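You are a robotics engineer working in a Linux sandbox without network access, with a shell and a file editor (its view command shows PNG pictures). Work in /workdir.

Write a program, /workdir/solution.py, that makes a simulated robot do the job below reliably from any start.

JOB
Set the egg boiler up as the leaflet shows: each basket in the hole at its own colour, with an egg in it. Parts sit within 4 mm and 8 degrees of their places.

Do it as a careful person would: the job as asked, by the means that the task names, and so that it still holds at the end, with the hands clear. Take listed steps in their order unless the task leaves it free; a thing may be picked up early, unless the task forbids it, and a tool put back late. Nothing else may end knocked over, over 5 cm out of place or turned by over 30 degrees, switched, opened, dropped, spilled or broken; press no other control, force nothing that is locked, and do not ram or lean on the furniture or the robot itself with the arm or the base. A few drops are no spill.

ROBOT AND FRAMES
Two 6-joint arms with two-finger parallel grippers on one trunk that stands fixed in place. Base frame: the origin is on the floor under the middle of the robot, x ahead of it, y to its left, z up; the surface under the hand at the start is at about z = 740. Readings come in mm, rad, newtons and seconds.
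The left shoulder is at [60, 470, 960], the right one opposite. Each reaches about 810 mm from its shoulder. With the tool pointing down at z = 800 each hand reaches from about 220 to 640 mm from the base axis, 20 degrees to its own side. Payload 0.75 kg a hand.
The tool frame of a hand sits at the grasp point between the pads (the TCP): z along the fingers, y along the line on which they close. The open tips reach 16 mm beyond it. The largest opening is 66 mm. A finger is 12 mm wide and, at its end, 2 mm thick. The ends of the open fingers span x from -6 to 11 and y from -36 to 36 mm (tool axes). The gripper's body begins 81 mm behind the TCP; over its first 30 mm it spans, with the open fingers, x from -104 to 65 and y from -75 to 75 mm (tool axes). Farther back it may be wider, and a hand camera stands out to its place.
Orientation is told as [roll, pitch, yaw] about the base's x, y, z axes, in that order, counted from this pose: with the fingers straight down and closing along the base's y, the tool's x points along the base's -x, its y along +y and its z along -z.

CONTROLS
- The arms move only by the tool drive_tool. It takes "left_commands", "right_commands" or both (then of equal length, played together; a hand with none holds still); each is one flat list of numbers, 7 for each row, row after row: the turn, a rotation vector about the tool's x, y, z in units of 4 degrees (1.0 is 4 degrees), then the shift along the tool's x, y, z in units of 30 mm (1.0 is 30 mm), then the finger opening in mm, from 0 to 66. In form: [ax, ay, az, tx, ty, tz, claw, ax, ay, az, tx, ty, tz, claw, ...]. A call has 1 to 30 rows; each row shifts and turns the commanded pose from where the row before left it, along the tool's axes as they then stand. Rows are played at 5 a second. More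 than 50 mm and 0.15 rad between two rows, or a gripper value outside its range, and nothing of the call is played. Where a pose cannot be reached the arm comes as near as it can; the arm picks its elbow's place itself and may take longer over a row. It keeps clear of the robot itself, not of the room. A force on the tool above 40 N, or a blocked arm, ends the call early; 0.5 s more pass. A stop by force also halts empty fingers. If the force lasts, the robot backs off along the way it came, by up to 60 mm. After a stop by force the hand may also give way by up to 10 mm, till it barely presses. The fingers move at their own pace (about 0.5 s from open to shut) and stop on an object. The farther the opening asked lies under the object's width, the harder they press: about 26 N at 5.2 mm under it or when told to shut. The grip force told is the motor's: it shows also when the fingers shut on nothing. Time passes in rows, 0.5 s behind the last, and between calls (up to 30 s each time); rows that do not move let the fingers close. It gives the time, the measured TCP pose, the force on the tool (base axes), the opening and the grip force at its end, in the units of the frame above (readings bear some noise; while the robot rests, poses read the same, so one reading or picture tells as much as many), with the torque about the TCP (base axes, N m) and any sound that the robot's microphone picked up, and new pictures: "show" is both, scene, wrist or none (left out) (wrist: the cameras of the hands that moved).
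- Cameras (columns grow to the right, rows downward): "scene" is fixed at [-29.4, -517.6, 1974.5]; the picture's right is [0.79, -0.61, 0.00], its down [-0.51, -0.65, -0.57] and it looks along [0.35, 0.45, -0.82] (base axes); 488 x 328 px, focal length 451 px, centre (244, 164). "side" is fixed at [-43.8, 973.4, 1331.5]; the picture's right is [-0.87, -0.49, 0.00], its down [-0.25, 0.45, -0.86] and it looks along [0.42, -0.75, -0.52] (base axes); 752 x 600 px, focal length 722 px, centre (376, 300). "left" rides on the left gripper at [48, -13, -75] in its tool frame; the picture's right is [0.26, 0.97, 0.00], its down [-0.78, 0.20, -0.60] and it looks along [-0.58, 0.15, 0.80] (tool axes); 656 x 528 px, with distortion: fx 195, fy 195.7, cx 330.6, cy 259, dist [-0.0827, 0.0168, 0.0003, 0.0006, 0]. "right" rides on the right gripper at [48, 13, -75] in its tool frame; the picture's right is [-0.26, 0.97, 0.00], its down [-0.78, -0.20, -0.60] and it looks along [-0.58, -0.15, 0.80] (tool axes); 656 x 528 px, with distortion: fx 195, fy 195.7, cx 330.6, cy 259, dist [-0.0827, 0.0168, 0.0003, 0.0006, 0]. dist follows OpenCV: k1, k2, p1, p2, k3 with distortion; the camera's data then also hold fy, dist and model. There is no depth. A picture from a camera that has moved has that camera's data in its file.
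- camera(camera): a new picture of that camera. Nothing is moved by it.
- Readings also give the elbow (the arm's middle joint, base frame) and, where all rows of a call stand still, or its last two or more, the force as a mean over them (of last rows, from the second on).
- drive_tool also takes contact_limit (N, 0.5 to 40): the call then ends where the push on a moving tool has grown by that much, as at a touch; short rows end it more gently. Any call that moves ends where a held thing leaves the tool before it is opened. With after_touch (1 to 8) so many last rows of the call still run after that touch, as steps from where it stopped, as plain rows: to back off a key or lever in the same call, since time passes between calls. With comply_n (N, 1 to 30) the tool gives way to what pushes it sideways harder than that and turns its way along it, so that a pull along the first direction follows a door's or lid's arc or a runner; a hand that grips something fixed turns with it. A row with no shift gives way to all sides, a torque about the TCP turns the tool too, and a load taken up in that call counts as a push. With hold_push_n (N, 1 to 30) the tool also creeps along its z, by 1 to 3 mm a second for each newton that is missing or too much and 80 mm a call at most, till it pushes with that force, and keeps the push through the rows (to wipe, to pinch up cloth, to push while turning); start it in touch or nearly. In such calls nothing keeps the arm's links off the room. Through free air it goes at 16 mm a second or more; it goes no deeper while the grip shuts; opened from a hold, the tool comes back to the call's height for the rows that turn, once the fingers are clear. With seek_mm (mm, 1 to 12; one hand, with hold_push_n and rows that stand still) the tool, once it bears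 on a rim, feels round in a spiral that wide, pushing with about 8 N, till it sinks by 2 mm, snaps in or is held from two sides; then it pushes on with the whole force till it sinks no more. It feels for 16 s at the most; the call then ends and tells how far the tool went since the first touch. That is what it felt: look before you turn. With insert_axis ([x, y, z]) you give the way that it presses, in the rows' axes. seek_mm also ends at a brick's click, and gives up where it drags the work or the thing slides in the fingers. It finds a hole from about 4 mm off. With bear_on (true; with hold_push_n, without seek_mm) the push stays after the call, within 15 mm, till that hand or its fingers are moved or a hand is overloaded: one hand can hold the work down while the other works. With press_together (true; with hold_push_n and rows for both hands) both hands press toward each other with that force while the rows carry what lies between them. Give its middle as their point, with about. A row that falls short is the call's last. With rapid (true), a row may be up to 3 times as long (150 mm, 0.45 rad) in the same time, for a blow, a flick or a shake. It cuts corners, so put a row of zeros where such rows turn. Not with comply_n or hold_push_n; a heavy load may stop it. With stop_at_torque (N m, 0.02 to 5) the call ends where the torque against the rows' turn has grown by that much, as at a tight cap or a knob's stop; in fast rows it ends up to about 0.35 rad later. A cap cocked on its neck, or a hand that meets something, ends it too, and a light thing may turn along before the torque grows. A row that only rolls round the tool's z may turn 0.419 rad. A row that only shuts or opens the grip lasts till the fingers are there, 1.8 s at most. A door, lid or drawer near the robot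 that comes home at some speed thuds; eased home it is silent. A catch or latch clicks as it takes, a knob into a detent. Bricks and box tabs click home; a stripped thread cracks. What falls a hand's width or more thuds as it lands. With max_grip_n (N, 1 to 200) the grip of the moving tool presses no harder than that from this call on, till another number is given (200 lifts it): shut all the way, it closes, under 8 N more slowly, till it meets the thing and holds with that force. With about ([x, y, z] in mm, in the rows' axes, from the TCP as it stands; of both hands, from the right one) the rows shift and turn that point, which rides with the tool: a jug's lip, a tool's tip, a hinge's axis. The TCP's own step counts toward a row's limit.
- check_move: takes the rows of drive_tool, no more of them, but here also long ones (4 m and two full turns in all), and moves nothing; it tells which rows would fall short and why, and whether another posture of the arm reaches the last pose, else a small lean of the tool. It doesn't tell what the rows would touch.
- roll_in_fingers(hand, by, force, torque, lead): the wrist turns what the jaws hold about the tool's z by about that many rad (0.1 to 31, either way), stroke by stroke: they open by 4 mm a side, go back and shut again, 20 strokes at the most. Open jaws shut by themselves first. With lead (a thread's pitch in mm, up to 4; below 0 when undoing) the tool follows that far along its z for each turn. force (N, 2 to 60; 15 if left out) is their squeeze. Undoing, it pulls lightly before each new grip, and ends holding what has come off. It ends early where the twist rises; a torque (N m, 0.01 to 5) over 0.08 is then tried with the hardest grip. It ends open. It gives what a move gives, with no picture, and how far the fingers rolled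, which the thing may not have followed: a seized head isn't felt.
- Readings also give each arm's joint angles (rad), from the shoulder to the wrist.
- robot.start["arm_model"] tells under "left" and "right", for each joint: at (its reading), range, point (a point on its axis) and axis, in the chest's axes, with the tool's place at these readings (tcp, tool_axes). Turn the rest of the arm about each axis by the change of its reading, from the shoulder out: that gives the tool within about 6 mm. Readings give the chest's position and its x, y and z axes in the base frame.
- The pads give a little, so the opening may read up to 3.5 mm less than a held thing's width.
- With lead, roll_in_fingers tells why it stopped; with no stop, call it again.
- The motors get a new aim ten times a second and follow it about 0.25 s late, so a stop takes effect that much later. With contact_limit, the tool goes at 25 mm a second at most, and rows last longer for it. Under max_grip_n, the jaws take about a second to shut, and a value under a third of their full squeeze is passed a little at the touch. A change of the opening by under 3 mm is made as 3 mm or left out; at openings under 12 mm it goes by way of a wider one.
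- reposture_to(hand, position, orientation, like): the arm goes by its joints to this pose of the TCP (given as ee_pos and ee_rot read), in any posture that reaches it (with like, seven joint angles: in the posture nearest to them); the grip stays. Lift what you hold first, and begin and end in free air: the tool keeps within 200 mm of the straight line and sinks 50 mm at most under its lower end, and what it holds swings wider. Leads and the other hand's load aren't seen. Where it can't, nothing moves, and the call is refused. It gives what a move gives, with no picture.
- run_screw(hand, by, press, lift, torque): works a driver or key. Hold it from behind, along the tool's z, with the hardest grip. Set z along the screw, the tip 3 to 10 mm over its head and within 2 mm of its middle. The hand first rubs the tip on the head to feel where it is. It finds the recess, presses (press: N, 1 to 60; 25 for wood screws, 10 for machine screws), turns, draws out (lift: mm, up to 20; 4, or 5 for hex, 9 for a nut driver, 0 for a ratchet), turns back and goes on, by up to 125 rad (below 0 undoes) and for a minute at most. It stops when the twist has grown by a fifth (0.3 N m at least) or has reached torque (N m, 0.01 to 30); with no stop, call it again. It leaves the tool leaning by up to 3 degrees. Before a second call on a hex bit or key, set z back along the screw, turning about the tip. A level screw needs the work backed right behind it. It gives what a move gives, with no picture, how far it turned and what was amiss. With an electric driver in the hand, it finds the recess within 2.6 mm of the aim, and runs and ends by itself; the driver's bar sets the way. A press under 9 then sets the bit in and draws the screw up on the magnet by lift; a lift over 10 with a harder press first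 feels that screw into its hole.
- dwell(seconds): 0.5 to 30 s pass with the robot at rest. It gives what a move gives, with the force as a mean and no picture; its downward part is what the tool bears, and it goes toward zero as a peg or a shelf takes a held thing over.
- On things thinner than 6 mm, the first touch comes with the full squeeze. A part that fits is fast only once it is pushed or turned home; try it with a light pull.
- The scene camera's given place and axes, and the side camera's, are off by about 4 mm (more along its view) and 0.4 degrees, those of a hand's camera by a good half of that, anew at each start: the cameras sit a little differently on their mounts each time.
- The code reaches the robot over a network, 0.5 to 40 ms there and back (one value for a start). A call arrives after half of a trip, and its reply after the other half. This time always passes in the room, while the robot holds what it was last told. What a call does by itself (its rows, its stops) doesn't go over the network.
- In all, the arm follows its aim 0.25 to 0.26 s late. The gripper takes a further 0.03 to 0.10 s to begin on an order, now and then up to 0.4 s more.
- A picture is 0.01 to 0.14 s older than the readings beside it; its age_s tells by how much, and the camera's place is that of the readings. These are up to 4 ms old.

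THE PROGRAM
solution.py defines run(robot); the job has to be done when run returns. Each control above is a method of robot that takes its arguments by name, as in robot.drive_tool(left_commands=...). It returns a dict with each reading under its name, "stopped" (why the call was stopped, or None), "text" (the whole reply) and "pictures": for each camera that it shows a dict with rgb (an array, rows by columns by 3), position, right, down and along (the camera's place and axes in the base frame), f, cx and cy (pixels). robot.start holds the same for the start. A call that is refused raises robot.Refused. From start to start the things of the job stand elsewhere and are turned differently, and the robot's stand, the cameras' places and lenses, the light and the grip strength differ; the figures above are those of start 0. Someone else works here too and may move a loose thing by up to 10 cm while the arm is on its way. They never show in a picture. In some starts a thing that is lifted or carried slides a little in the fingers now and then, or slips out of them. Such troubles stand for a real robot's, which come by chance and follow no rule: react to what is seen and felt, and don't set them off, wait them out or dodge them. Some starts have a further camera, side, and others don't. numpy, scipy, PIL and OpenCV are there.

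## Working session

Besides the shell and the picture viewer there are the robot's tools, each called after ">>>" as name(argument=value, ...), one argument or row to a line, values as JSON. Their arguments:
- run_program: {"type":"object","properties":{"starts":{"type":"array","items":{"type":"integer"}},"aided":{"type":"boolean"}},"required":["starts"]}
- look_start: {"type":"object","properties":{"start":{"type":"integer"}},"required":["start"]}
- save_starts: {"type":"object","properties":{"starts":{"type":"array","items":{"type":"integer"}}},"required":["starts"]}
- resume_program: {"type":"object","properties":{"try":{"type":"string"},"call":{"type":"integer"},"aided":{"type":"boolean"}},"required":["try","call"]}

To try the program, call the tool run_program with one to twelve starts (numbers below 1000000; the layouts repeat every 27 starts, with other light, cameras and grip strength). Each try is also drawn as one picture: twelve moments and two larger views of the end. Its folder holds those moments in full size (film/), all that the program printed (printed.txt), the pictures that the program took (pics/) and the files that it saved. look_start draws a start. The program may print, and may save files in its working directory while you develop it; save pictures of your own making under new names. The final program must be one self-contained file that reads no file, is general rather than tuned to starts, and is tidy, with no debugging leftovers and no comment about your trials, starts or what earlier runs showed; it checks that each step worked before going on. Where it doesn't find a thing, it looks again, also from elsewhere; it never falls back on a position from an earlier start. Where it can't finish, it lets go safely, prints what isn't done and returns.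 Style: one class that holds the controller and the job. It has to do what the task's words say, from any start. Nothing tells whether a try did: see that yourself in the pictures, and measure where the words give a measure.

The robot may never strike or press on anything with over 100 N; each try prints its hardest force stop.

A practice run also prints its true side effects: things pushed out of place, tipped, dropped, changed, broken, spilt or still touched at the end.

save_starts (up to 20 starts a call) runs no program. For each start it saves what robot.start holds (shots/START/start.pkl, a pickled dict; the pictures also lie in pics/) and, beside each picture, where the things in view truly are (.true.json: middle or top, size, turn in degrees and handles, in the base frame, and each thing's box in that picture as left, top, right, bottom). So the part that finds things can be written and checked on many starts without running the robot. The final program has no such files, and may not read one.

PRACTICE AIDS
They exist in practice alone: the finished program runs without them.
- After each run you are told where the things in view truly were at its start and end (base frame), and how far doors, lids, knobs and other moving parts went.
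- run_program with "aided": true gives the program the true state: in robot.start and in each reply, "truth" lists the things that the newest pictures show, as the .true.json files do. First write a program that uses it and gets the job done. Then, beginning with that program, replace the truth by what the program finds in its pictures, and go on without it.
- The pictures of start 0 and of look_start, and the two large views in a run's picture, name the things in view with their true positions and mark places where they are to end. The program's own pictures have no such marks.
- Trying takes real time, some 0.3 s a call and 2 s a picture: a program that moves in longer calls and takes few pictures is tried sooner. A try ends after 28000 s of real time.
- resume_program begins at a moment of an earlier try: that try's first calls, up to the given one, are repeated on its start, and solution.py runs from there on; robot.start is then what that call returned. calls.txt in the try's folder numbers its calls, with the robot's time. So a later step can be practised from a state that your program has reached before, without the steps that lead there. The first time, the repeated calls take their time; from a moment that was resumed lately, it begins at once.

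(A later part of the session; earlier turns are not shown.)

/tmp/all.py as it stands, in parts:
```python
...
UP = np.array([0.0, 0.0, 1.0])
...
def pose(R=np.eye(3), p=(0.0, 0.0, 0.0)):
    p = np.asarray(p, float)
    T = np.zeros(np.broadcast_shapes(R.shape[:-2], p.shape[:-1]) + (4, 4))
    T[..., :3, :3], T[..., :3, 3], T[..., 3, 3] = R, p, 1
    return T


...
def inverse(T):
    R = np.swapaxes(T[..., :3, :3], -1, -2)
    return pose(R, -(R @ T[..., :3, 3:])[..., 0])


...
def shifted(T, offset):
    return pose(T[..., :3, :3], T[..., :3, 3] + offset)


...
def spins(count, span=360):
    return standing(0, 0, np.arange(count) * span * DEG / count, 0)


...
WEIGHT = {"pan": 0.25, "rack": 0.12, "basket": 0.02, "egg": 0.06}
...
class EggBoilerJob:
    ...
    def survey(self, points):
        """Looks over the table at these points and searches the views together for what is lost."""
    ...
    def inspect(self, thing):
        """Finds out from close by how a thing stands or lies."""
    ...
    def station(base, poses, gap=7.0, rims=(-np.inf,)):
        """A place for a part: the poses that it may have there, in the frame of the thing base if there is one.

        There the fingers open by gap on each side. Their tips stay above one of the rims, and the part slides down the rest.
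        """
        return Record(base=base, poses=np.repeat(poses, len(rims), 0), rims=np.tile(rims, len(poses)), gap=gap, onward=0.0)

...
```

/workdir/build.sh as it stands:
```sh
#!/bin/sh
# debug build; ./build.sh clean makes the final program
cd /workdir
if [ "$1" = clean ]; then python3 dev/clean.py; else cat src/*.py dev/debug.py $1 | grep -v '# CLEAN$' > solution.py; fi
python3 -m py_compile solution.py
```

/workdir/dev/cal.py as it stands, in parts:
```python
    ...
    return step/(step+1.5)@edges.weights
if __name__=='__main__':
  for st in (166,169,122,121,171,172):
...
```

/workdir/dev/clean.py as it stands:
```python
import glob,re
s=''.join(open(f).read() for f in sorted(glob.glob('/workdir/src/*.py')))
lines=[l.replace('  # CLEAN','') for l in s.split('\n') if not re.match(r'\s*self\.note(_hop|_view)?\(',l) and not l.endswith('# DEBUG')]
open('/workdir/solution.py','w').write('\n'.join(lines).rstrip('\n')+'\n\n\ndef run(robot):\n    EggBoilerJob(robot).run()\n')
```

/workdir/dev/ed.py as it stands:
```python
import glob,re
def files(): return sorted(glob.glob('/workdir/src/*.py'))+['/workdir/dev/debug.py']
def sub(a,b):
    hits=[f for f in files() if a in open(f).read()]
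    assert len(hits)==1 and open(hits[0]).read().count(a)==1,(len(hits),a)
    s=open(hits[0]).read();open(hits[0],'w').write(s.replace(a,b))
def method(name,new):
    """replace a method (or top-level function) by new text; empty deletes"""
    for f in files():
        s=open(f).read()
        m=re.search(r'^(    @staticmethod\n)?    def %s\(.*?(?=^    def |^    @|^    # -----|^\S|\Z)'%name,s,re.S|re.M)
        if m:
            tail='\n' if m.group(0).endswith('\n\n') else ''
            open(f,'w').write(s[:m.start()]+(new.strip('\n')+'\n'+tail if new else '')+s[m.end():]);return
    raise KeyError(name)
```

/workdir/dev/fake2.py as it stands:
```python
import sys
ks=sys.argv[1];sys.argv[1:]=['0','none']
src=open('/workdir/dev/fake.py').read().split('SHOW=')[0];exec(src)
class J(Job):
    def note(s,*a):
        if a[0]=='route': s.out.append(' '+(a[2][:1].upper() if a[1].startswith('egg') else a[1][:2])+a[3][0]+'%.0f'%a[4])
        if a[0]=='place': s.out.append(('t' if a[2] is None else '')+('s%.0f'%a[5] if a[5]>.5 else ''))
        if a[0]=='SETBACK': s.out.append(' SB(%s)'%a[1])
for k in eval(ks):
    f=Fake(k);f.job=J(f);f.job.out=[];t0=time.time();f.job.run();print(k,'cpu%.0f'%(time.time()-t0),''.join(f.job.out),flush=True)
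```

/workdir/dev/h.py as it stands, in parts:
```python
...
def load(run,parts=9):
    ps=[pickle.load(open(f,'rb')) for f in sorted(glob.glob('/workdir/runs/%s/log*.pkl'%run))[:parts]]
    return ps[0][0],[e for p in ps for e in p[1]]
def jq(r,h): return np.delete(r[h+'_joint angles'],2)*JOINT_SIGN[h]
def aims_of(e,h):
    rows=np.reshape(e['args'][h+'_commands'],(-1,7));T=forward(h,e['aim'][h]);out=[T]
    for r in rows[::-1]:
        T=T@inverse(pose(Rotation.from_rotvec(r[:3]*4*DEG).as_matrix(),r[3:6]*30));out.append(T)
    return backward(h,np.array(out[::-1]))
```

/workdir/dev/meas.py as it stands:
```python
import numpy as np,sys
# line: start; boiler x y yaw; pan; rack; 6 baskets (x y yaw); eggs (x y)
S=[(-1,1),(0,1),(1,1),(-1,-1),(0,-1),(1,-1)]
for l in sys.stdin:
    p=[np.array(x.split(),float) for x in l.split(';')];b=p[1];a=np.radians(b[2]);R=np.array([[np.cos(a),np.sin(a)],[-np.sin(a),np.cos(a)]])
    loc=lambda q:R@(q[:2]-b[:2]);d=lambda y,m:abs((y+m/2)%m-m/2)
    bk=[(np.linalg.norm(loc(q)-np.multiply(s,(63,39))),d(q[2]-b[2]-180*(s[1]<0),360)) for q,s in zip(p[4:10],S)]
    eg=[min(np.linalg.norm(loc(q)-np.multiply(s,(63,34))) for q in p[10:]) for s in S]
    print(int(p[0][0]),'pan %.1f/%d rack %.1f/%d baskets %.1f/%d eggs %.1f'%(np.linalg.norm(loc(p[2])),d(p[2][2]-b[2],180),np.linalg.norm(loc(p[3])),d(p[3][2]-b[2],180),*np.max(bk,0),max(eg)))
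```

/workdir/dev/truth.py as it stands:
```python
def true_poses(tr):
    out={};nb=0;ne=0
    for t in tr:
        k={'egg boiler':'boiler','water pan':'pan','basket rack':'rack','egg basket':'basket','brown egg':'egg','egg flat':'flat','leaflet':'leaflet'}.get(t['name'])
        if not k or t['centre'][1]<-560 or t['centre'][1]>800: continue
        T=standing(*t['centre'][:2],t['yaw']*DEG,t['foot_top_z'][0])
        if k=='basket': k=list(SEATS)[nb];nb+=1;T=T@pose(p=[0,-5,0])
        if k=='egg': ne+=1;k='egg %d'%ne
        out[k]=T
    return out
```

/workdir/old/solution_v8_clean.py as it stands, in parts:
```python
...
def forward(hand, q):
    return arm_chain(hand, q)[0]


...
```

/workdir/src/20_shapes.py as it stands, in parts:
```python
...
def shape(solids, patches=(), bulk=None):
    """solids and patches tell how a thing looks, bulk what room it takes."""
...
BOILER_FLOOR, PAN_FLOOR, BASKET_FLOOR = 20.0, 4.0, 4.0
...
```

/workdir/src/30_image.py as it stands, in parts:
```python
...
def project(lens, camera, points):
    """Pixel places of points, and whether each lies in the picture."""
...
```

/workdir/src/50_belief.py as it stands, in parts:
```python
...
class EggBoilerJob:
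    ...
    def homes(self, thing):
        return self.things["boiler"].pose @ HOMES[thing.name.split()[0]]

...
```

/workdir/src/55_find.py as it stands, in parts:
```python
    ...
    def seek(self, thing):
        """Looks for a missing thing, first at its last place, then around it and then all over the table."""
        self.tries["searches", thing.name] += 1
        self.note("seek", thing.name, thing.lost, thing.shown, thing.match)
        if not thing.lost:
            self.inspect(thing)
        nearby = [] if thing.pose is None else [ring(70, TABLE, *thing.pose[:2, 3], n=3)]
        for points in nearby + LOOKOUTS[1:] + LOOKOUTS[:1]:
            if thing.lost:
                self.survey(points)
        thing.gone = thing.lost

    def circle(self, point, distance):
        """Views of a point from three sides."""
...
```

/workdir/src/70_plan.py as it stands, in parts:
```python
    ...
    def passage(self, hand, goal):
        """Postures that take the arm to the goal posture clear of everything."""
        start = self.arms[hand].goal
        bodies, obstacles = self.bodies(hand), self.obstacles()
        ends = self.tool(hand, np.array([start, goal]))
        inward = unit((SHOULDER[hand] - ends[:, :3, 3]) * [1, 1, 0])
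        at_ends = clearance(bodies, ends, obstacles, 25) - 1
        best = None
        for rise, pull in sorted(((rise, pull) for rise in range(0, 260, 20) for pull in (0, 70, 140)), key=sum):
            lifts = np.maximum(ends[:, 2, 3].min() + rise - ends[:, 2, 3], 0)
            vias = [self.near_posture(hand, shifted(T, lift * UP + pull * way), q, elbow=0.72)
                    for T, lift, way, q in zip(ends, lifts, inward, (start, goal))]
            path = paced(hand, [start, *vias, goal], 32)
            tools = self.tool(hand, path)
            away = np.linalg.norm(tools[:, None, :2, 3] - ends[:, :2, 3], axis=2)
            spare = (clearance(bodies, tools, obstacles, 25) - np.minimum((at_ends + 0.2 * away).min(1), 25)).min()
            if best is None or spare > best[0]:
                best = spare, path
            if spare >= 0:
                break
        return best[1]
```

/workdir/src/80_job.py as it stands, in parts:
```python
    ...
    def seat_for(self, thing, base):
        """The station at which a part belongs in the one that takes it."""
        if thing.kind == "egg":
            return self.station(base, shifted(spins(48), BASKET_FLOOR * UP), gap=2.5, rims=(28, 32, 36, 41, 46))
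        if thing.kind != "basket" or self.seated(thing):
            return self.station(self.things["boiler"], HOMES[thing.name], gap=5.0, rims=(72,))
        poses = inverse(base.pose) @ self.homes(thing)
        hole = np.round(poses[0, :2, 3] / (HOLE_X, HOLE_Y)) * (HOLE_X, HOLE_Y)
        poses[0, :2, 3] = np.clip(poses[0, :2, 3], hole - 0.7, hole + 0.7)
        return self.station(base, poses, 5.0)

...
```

View /workdir/v/s194.png

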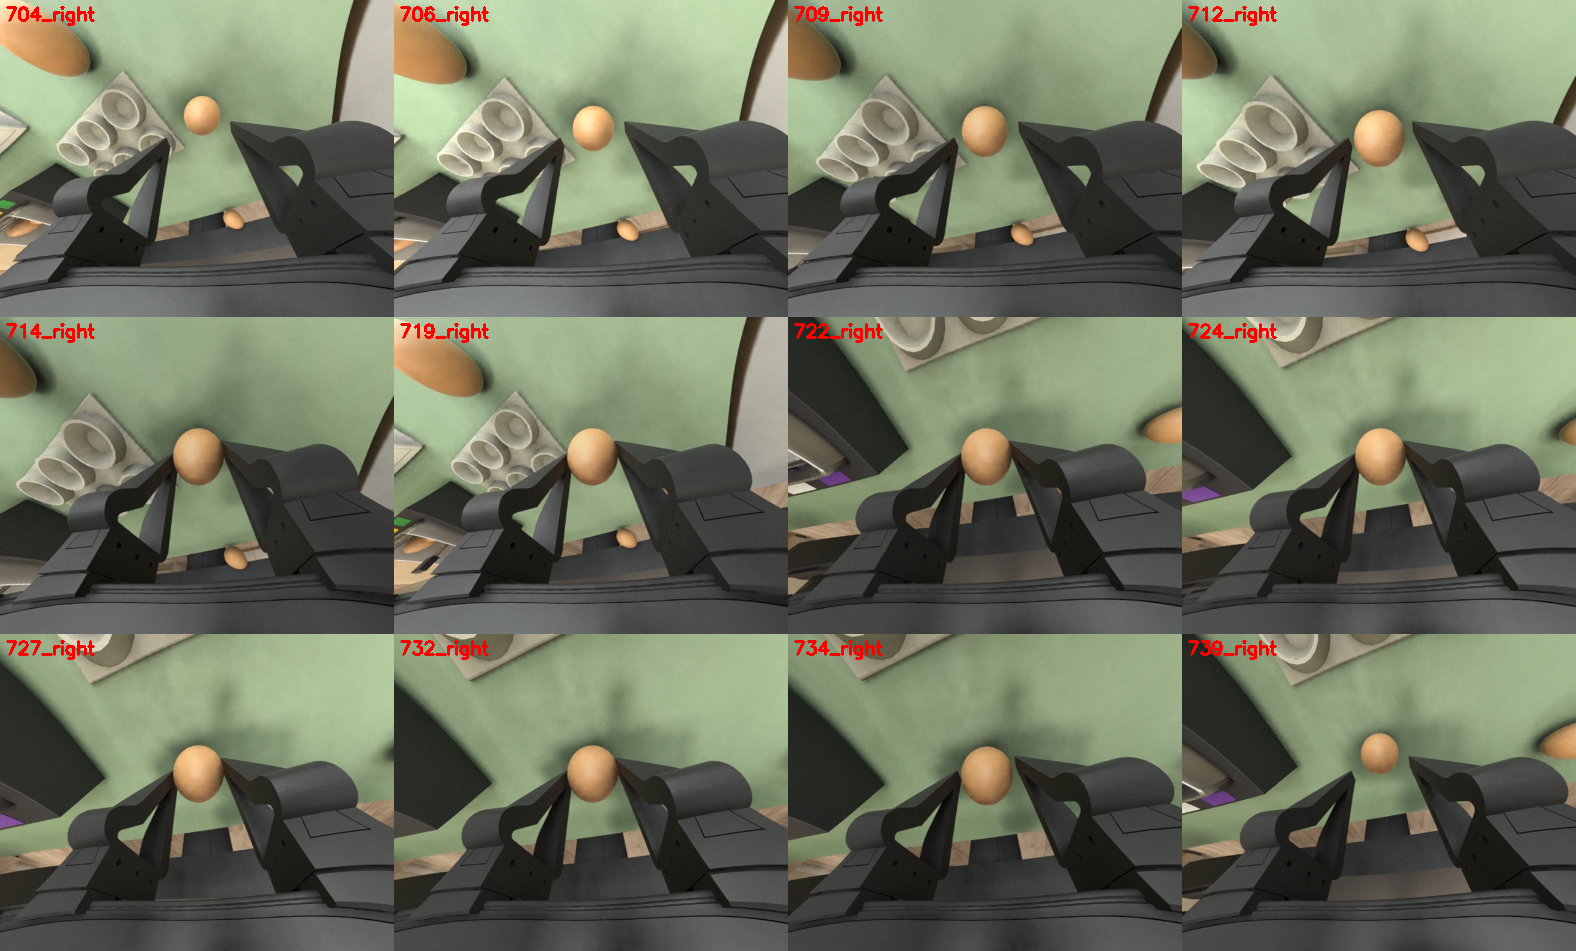

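```bash
cd /workdir && python3 - <<'EOF'
import json,glob,re,cv2,numpy as np
fs=sorted(glob.glob('/workdir/runs/024_start194/pics/*.json'),key=lambda f:int(f.split('/')[-1].split('_')[0]))
n=lambda f:int(f.split('/')[-1].split('_')[0])
last=None;sel=[]
for f in fs:
    if not 738<n(f)<960: continue
    d=json.load(open(f));p=np.array(d['position'])
    if last is None or np.linalg.norm((p-last)[:2])>20: print(f.split('/')[-1][:-5],p.round(),[round(x,1) for x in d['along']]);sel.append(f)
    last=p
ims=[]
sel=[f for f in sel if 'left' not in f][:12]
for f in sel:
    im=cv2.resize(cv2.imread(f[:-5]+'.png'),(394,317));cv2.putText(im,f.split('/')[-1][:-5],(5,20),0,.6,(0,0,255),2);ims.append(im)
ims+=[ims[0]*0]*12
cv2.imwrite('/workdir/v/s194.png',np.vstack([np.hstack(ims[i:i+4]) for i in (0,4,8)]))
EOF
```

```text
739_right [391. -82. 895.] [-0.6, 0.2, -0.8]
742_left [369. -66. 914.] [-0.3, 0.2, -0.9]
761_left [ 404.  252. 1011.] [0.3, -0.0, -1.0]
783_right [ 262. -322.  921.] [0.5, 0.3, -0.8]
785_right [ 316. -213.  904.] [-0.2, -0.8, -0.6]
788_right [ 380. -389.  877.] [-0.5, 0.8, -0.4]
790_right [ 293. -284.  906.] [0.1, -0.0, -1.0]
808_right [ 386. -154.  822.] [-0.4, 0.9, 0.1]
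827_left [386. -58. 909.] [-0.5, 0.1, -0.9]
847_left [ 409.  107. 1010.] [0.2, 0.4, -0.9]
870_right [ 536. -186.  883.] [0.8, 0.3, -0.6]
889_right [ 375. -137.  883.] [-0.3, 0.8, -0.5]
907_left [373. -84. 912.] [-0.3, 0.4, -0.9]
926_left [508. 212. 995.] [-0.5, -0.2, -0.9]
948_left [468. 281. 940.] [0.6, -0.4, -0.7]
950_left [521. 151. 941.] [0.1, 0.8, -0.6]
953_left [524. 376. 882.] [0.2, -1.0, -0.1]
955_scene [ 154.  842. 1580.] [0.2, -0.6, -0.8]
956_side [  44. -678. 1205.] [0.4, 0.8, -0.4]
958_left [ 465.  246. 1084.] [0.7, -0.1, -0.7]
```

View /workdir/v/s194.png

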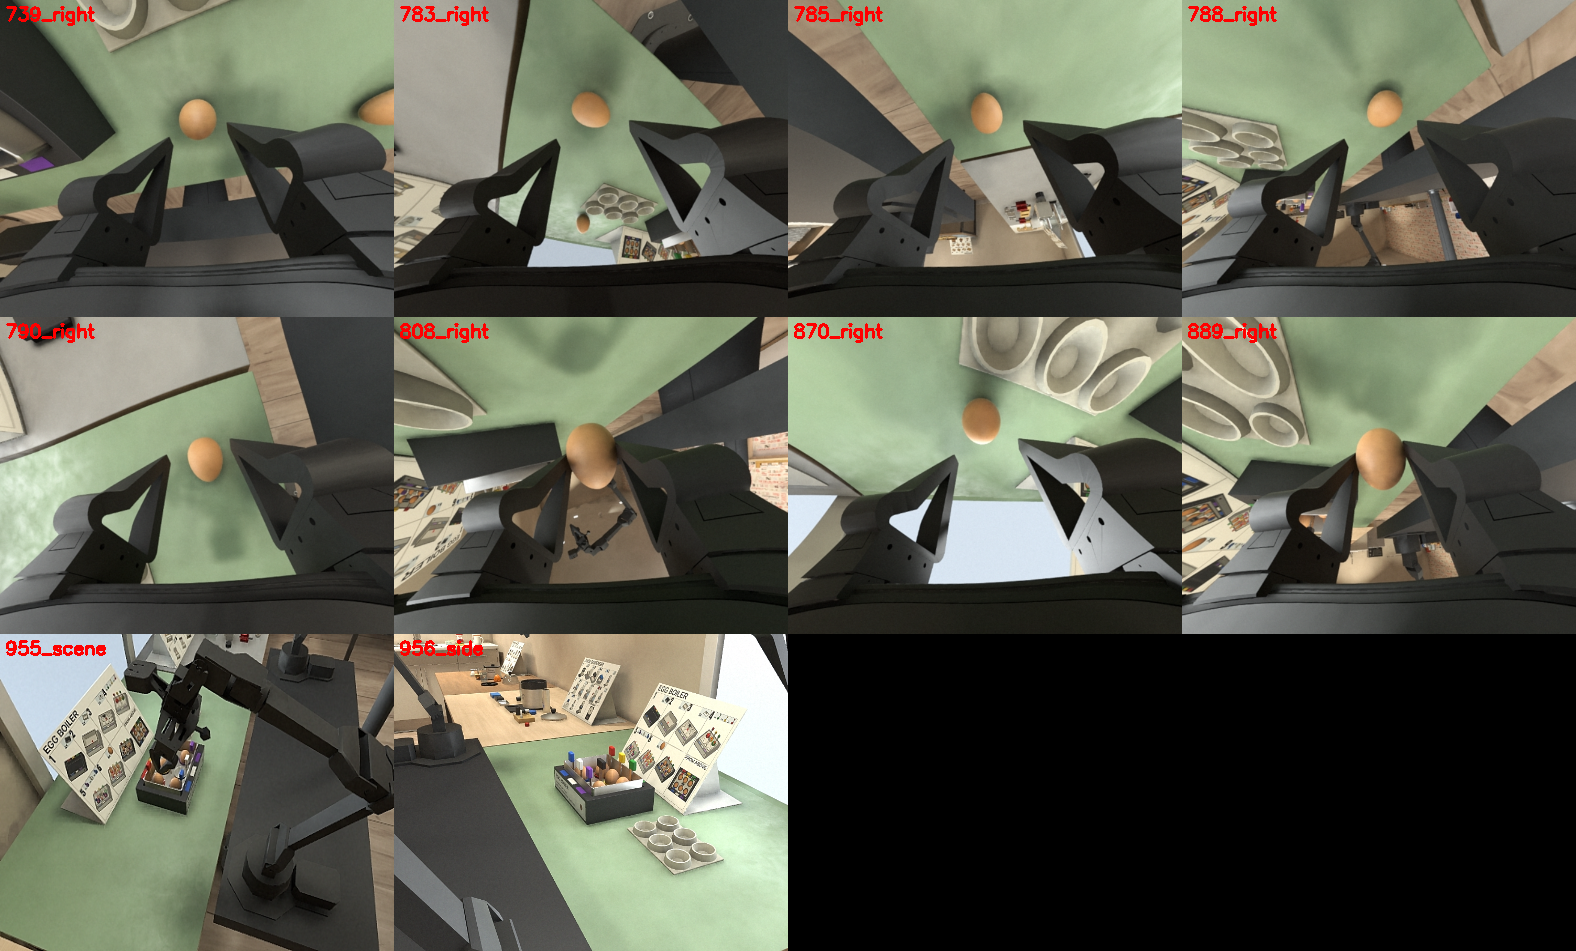

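```bash
cd /workdir && cat > dev/tp.py <<'EOF'
import json,glob,sys,cv2,numpy as np
# tp.py RUN lo hi : list camera stations ; tp.py RUN n1,n2,.. : tile pictures -> v/tp.png
n=lambda f:int(f.split('/')[-1].split('_')[0])
fs=sorted(glob.glob('/workdir/runs/%s/pics/*.json'%sys.argv[1]),key=n)
if len(sys.argv)>3:
    last=None
    for f in fs:
        if not int(sys.argv[2])<=n(f)<=int(sys.argv[3]): continue
        d=json.load(open(f));p=np.array(d['position'])
        if last is None or np.linalg.norm((p-last)[:2])>20: print(f.split('/')[-1][:-5],*p.round().astype(int),*[round(x,1) for x in d['along']],end=' | ')
        last=p
else:
    ims=[]
    for f in fs:
        if str(n(f)) in sys.argv[2].split(','):
            im=cv2.resize(cv2.imread(f[:-5]+'.png'),(394,317));cv2.putText(im,f.split('/')[-1][:-5],(5,20),0,.6,(0,0,255),2);ims.append(im)
    k=len(ims);ims+=[ims[0]*0]*4
    cv2.imwrite('/workdir/v/tp.png',np.vstack([np.hstack(ims[i:i+4]) for i in range(0,k,4)]))
EOF
python3 dev/tp.py 024_start194 330 692; cat runs/024_start194/pics/699_left.json | head -c 900; head -3 runs/024_start194/calls.txt
```

```text
332_left 404 152 940 -0.2 0.5 -0.8 | 342_left 294 2 972 0.5 -0.2 -0.8 | 360_left 374 177 990 0.1 -0.6 -0.8 | 377_left 404 63 938 0.5 -0.3 -0.8 | 379_left 342 -14 884 0.7 0.5 -0.4 | 382_left 430 125 915 0.1 -0.8 -0.6 | 386_right 425 -39 880 0.1 0.8 -0.5 | 404_right 295 -325 905 0.1 0.4 -0.9 | 423_left 365 234 988 0.2 -0.5 -0.8 | 449_right 476 -70 892 0.7 0.5 -0.5 | 467_right 370 -139 883 -0.3 0.8 -0.5 | 486_left 376 -68 911 -0.3 0.2 -0.9 | 506_left 480 279 999 -0.1 -0.3 -0.9 | 530_right 504 -112 911 -0.5 0.3 -0.8 | 548_right 348 -22 902 -0.0 -0.6 -0.8 | 568_left 316 6 885 0.4 -0.7 -0.6 | 585_left 414 161 968 0.7 -0.3 -0.6 | 609_right 571 -108 855 0.8 0.5 -0.2 |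 621_right 557 -136 881 0.7 0.5 -0.4 | 623_right 506 -50 848 1.0 -0.2 -0.2 | 625_right 578 -205 814 0.5 0.8 0.1 | 628_right 638 -72 923 0.0 0.1 -1.0 | 649_right 362 -76 910 -0.1 -0.1 -1.0 | 692_scene 154 842 1580 0.2 -0.6 -0.8 | {"position": [255.9, 138.4, 1085.6], "right": [0.7665, 0.6305, -0.1223], "down": [0.4826, -0.4398, 0.7573], "along": [0.4237, -0.6396, -0.6415], "f": 195.0, "cx": 330.6, "cy": 259.0, "fy": 195.7, "dist": [-0.0827, 0.0168, 0.0003, 0.0006, 0], "model": "radial", "age_s": 0.041}1 0.8 s reposture_to
2 1.7 s drive_tool
3 1.7 s camera
```

```bash
cd /workdir/dev && export OMP_NUM_THREADS=1 OPENBLAS_NUM_THREADS=1 && cat > pj.py <<'EOF'
from h import *
def cam(run,n):
    f=glob.glob('/workdir/runs/%s/pics/%03d_*.json'%(run,n))[0];d=json.load(open(f));im=cv2.imread(f[:-5]+'.png')
    lens=Record(fx=d['f'],fy=d.get('fy',d['f']),cx=d['cx'],cy=d['cy'],dist=d.get('dist',np.zeros(5)),width=im.shape[1],height=im.shape[0])
    return im,lens,pose(np.column_stack([d['right'],d['down'],d['along']]),d['position'])
if __name__=='__main__':
    run=sys.argv[1];P=np.array(sys.argv[2].split(','),float);out=[]
    for n in map(int,sys.argv[3].split(',')):
        im,lens,T=cam(run,n);u,ok=project(lens,T,P[None]);u=u[0].astype(int)
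        if not ok[0]: continue
        im=np.pad(im,((70,70),(70,70),(0,0)));c=cv2.resize(im[u[1]:u[1]+140,u[0]:u[0]+140],(210,210));cv2.putText(c,str(n),(5,20),0,.6,(0,0,255),2);out.append(c)
    k=len(out);out+=[out[0]*0]*7
    cv2.imwrite('/workdir/v/pj.png',np.vstack([np.hstack(out[i:i+7]) for i in range(0,k,7)]))
EOF
python3 pj.py 024_start194 258,-185,761 $(ls ../runs/024_start194/pics/*.png | sed 's/.*\///;s/_.*//' | sort -n | awk '$1>=692 && $1<=835' | paste -sd,)
```

```text
(no output)
```

View /workdir/v/pj.png

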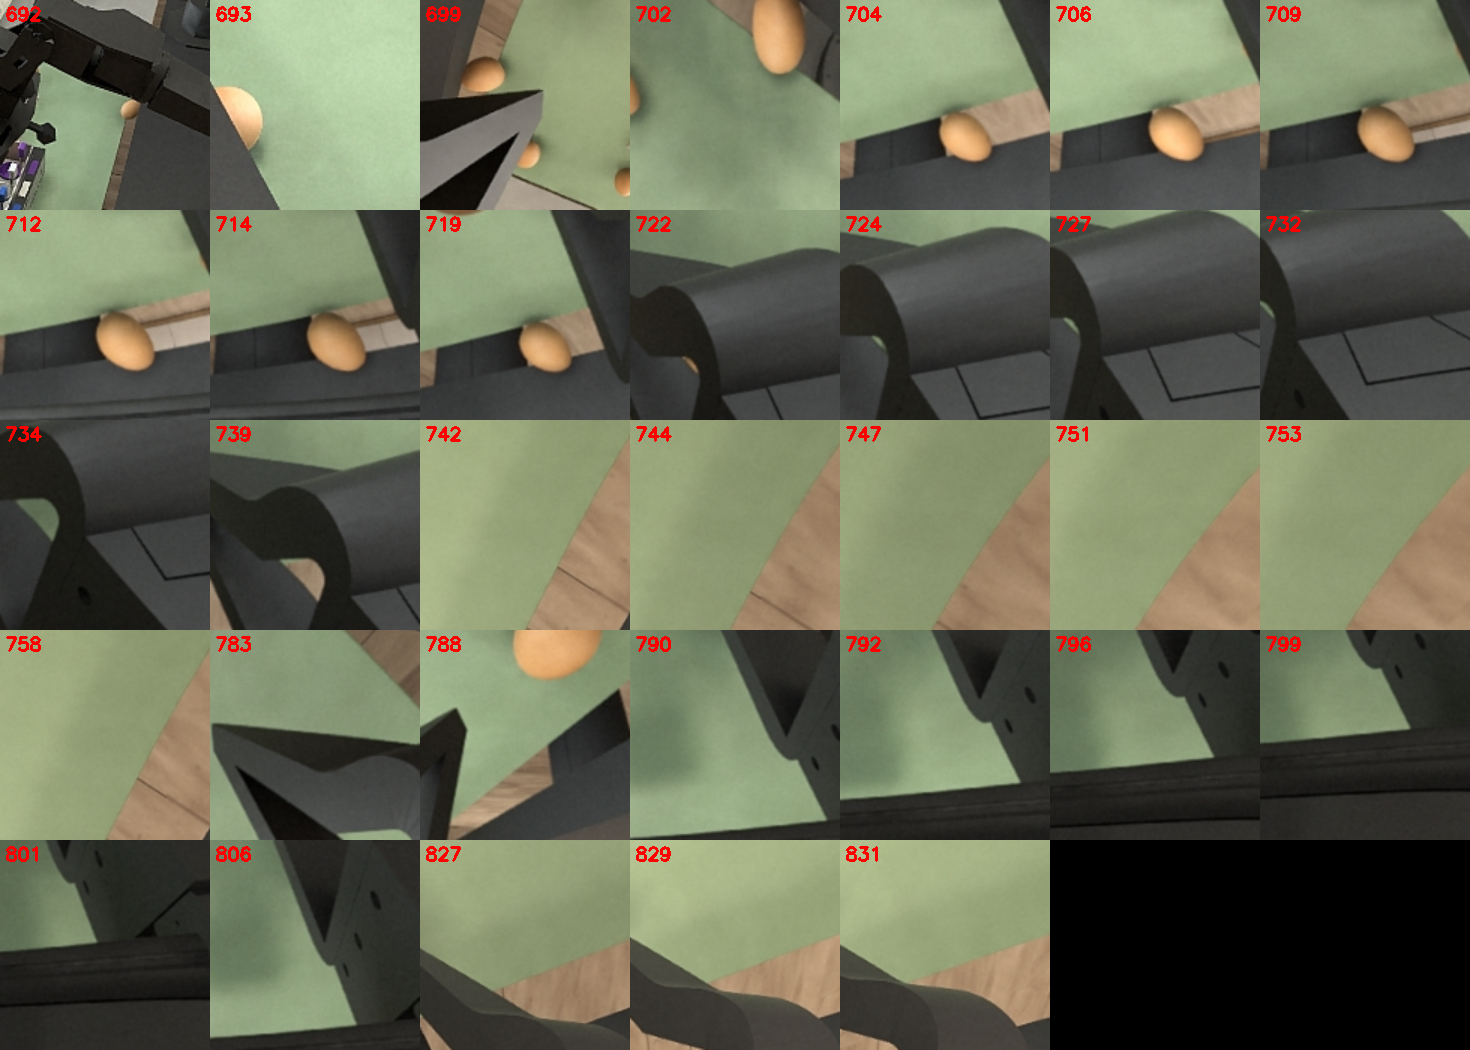

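```bash
cd /workdir
cd dev && export OMP_NUM_THREADS=1 OPENBLAS_NUM_THREADS=1 && cat > f40.py <<'EOF'
from h import *
f,L=load('023_start166',1)
for k in (49,50,51):
    e=L[k-1];q=aims_of(e,'left');print(k,len(q),e['reply']['stopped'] and e['reply']['stopped'][:20],'end q',jq(e['reply'],'left'))
    for x in q[:9]: print('   ',x,forward('left',x)[:3,3].round())
EOF
python3 f40.py
```

```text
Traceback (most recent call last):
  File "/workdir/dev/f40.py", line 4, in <module>
    e=L[k-1];q=aims_of(e,'left');print(k,len(q),e['reply']['stopped'] and e['reply']['stopped'][:20],'end q',jq(e['reply'],'left'))
               ~~~~~~~^^^^^^^^^^
  File "/workdir/dev/h.py", line 21, in aims_of
    rows=np.reshape(e['args'][h+'_commands'],(-1,7));T=forward(h,e['aim'][h]);out=[T]
                                                       ~~~~~~~^^^^^^^^^^^^^^^
  File "/tmp/all.py", line 120, in forward
    return arm_chain(hand, q)[0]
           ~~~~~~~~~^^^^^^^^^
  File "/tmp/all.py", line 110, in arm_chain
    tool = rolled @ turn(1, q[..., 4]) @ turn(2, q[..., 5])
                            ~^^^^^^^^
IndexError: index 4 is out of bounds for axis 1 with size 4
```

```bash
cd /workdir/dev && export OMP_NUM_THREADS=1 OPENBLAS_NUM_THREADS=1 && sed -i "s/T=forward(h,e\['aim'\]\[h\]);out/T=e['aim'][h];out/" h.py && python3 f40.py
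```

```text
49 28 stopped in row 6 (le end q [-0.22  1.01  0.64  0.06  1.53 -2.52]
    [-0.22  1.02  0.48  0.06  1.59 -2.53] [644. 351. 889.]
    [-0.22  1.01  0.5   0.06  1.58 -2.53] [643. 352. 891.]
    [-0.22  0.98  0.53  0.06  1.57 -2.53] [643. 352. 900.]
    [-0.22  0.93  0.57  0.06  1.56 -2.53] [641. 352. 916.]
    [-0.22  0.87  0.61  0.06  1.54 -2.53] [639. 353. 934.]
    [-0.22  0.81  0.67  0.06  1.52 -2.52] [635. 354. 955.]
    [-0.23  0.75  0.72  0.05  1.49 -2.5 ] [629. 350. 974.]
    [-0.25  0.75  0.72  0.05  1.49 -2.39] [626. 336. 974.]
    [-0.28  0.75  0.73  0.05  1.49 -2.29] [622. 321. 973.]
50 29 stopped in row 6 (le end q [-0.22  0.95  0.72  0.06  1.54 -2.52]
    [-0.22  1.01  0.64  0.06  1.53 -2.52] [625. 357. 847.]
    [-0.22  0.98  0.66  0.06  1.53 -2.52] [625. 357. 860.]
    [-0.22  0.94  0.67  0.06  1.54 -2.52] [625. 357. 876.]
    [-0.22  0.89  0.7   0.06  1.54 -2.52] [623. 358. 900.]
    [-0.22  0.83  0.72  0.06  1.54 -2.52] [621. 358. 926.]
    [-0.22  0.77  0.74  0.06  1.55 -2.52] [617. 358. 953.]
    [-0.23  0.73  0.76  0.05  1.55 -2.49] [613. 354. 972.]
    [-0.25  0.73  0.75  0.05  1.54 -2.39] [612. 340. 974.]
    [-0.27  0.73  0.75  0.05  1.54 -2.29] [609. 325. 976.]
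51 28 None end q [-0.67  1.    0.44  0.03  1.65 -0.72]
    [-0.22  0.95  0.72  0.06  1.54 -2.53] [613. 359. 858.]
    [-0.22  0.91  0.74  0.06  1.54 -2.53] [612. 359. 873.]
    [-0.22  0.88  0.74  0.06  1.55 -2.53] [612. 359. 893.]
    [-0.22  0.82  0.75  0.06  1.57 -2.53] [609. 360. 922.]
    [-0.22  0.76  0.76  0.05  1.59 -2.53] [606. 359. 950.]
    [-0.23  0.74  0.76  0.05  1.59 -2.47] [603. 353. 965.]
    [-0.26  0.74  0.75  0.05  1.58 -2.37] [602. 338. 967.]
    [-0.28  0.74  0.75  0.05  1.58 -2.28] [601. 325. 969.]
    [-0.3   0.74  0.75  0.04  1.57 -2.18] [598. 311. 970.]
```

```bash
cd /workdir && export OMP_NUM_THREADS=1 OPENBLAS_NUM_THREADS=1 && cat > /tmp/e.py <<'EOF'
import sys; sys.path.insert(0,'/workdir/dev')
from ed import *
sub('''            return self.station(base, shifted(spins(48), BASKET_FLOOR * UP), gap=2.5, rims=(28, 32, 36, 41, 46))''',
'''            x, y = np.clip((inverse(base.pose) @ self.homes(base))[0, :2, 3] / 3, -0.7, 0.7)
            return self.station(base, shifted(spins(48), (x, y, BASKET_FLOOR)), gap=2.5, rims=(28, 32, 36, 41, 46))''')
sub('''                self.survey(points)
        thing.gone''','''                self.survey(points)
            if thing.vague and not thing.lost:
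                self.inspect(thing)
        thing.gone''')
sub('''        """Postures that take the arm to the goal posture clear of everything."""
        start = self.arms[hand].goal
''','''        """Postures that take the arm to the goal posture clear of everything; the heavier its load, the slower."""
        start, load = self.arms[hand].goal, self.arms[hand].load
        stride = 32 - (240 * WEIGHT[load.kind] ** 2 if load else 0)
''')
sub('''[start, *vias, goal], 32)''','''[start, *vias, goal], stride)''')
EOF
python3 /tmp/e.py && ./build.sh && cd dev && timeout 570 python3 fake2.py "[4,9,17,3,5,0]" 2>&1 | cut -c1-330
```

```text
4 cpu80  pal4s4 ral1 rel1 yer3t yel0 grl1 blr0 whr1 pur5t pur2 Rr9t Rl6s6 Gr14t Gl11s15 Br8t Bl4s2 Pr13t Pl9s10 Yr6t Yl4s2 Wr7t Wl3s2
9 cpu43  pal3s4 ral1 rel1 yer4t yel1 grl6t grr4 blr3t bll0 whl0 pur1 Rr7t Rl4s2 Gr12s15 Br8t Bl4s2 Pr10s15 Yr7t Yl4s2 Wr6t Wl4s2
17 cpu34  pal2s4 ral0 rel0 yel0 grl0 blr3t bll0 whl0 pul0 Rl4 Gl4 Bl4s2 Pl8t Pl4s2 Yl8t Yl2s2 Wr5t Wl2s2
3 cpu34  pal3s3 ral0 rel0 yel3 grl1 bll3 whl0 pul2 Rl5 Gl14 Br7t Bl4s2 Pr8t Pl4s2 Yr5t Yl2s2 Wr5t Wl2s2
5 cpu32  pal2s4 ral0 rel0 yel1 grl0 bll3 whl0 pul0 Rr7t Rl4s2 Gr8t Gl4s2 Br7t Bl4s2 Pr8t Pl4s2 Yr5t Yl2s2 Wr5t Wl2s2
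0 cpu30  pal2s4 ral0 rel0 yel1 grl1 bll1 whl0 pur3t pul0 Rl7 Gr9t Gl4s2 Br7t Bl4s2 Pr8t Pl4s2 Yr5t Yl2s2 Wr7t Wl2s2
```

```bash
cd /workdir && cat > /tmp/e.py <<'EOF'
import sys; sys.path.insert(0,'/workdir/dev')
from ed import *
sub('''clear of everything; the heavier its load, the slower."""''','''clear of everything, slowly if it carries the heavy pan."""''')
sub('''32 - (240 * WEIGHT[load.kind] ** 2 if load else 0)''','''17 if load and load.kind == "pan" else 32''')
EOF
python3 /tmp/e.py && ./build.sh && (cd dev && OMP_NUM_THREADS=1 OPENBLAS_NUM_THREADS=1 python3 fake2.py "[0]" | cut -c1-200) && ./build.sh clean && awk 'length>120' solution.py | wc -l; diff old/solution_v8_clean.py solution.py; cp -r src old/src_v9; cp solution.py old/solution_v9_clean.py; rm -rf runs/024_start{189,190,191,192,197,198,199,200}/pics
```

```text
0 cpu30  pal2s4 ral0 rel0 yel1 grl1 bll1 whl0 pur3t pul0 Rl7 Gr9t Gl4s2 Br7t Bl4s2 Pr8t Pl4s2 Yr5t Yl2s2 Wr7t Wl2s2
0
1146a1147,1148
>             if thing.vague and not thing.lost:
>                 self.inspect(thing)
1401,1402c1403,1405
<         """Postures that take the arm to the goal posture clear of everything."""
<         start = self.arms[hand].goal
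---
>         """Postures that take the arm to the goal posture clear of everything, slowly if it carries the heavy pan."""
>         start, load = self.arms[hand].goal, self.arms[hand].load
>         stride = 17 if load and load.kind == "pan" else 32
1412c1415
<             path = paced(hand, [start, *vias, goal], 32)
---
>             path = paced(hand, [start, *vias, goal], stride)
1591c1594,1595
<             return self.station(base, shifted(spins(48), BASKET_FLOOR * UP), gap=2.5, rims=(28, 32, 36, 41, 46))
---
>             x, y = np.clip((inverse(base.pose) @ self.homes(base))[0, :2, 3] / 3, -0.7, 0.7)
>             return self.station(base, shifted(spins(48), (x, y, BASKET_FLOOR)), gap=2.5, rims=(28, 32, 36, 41, 46))
```

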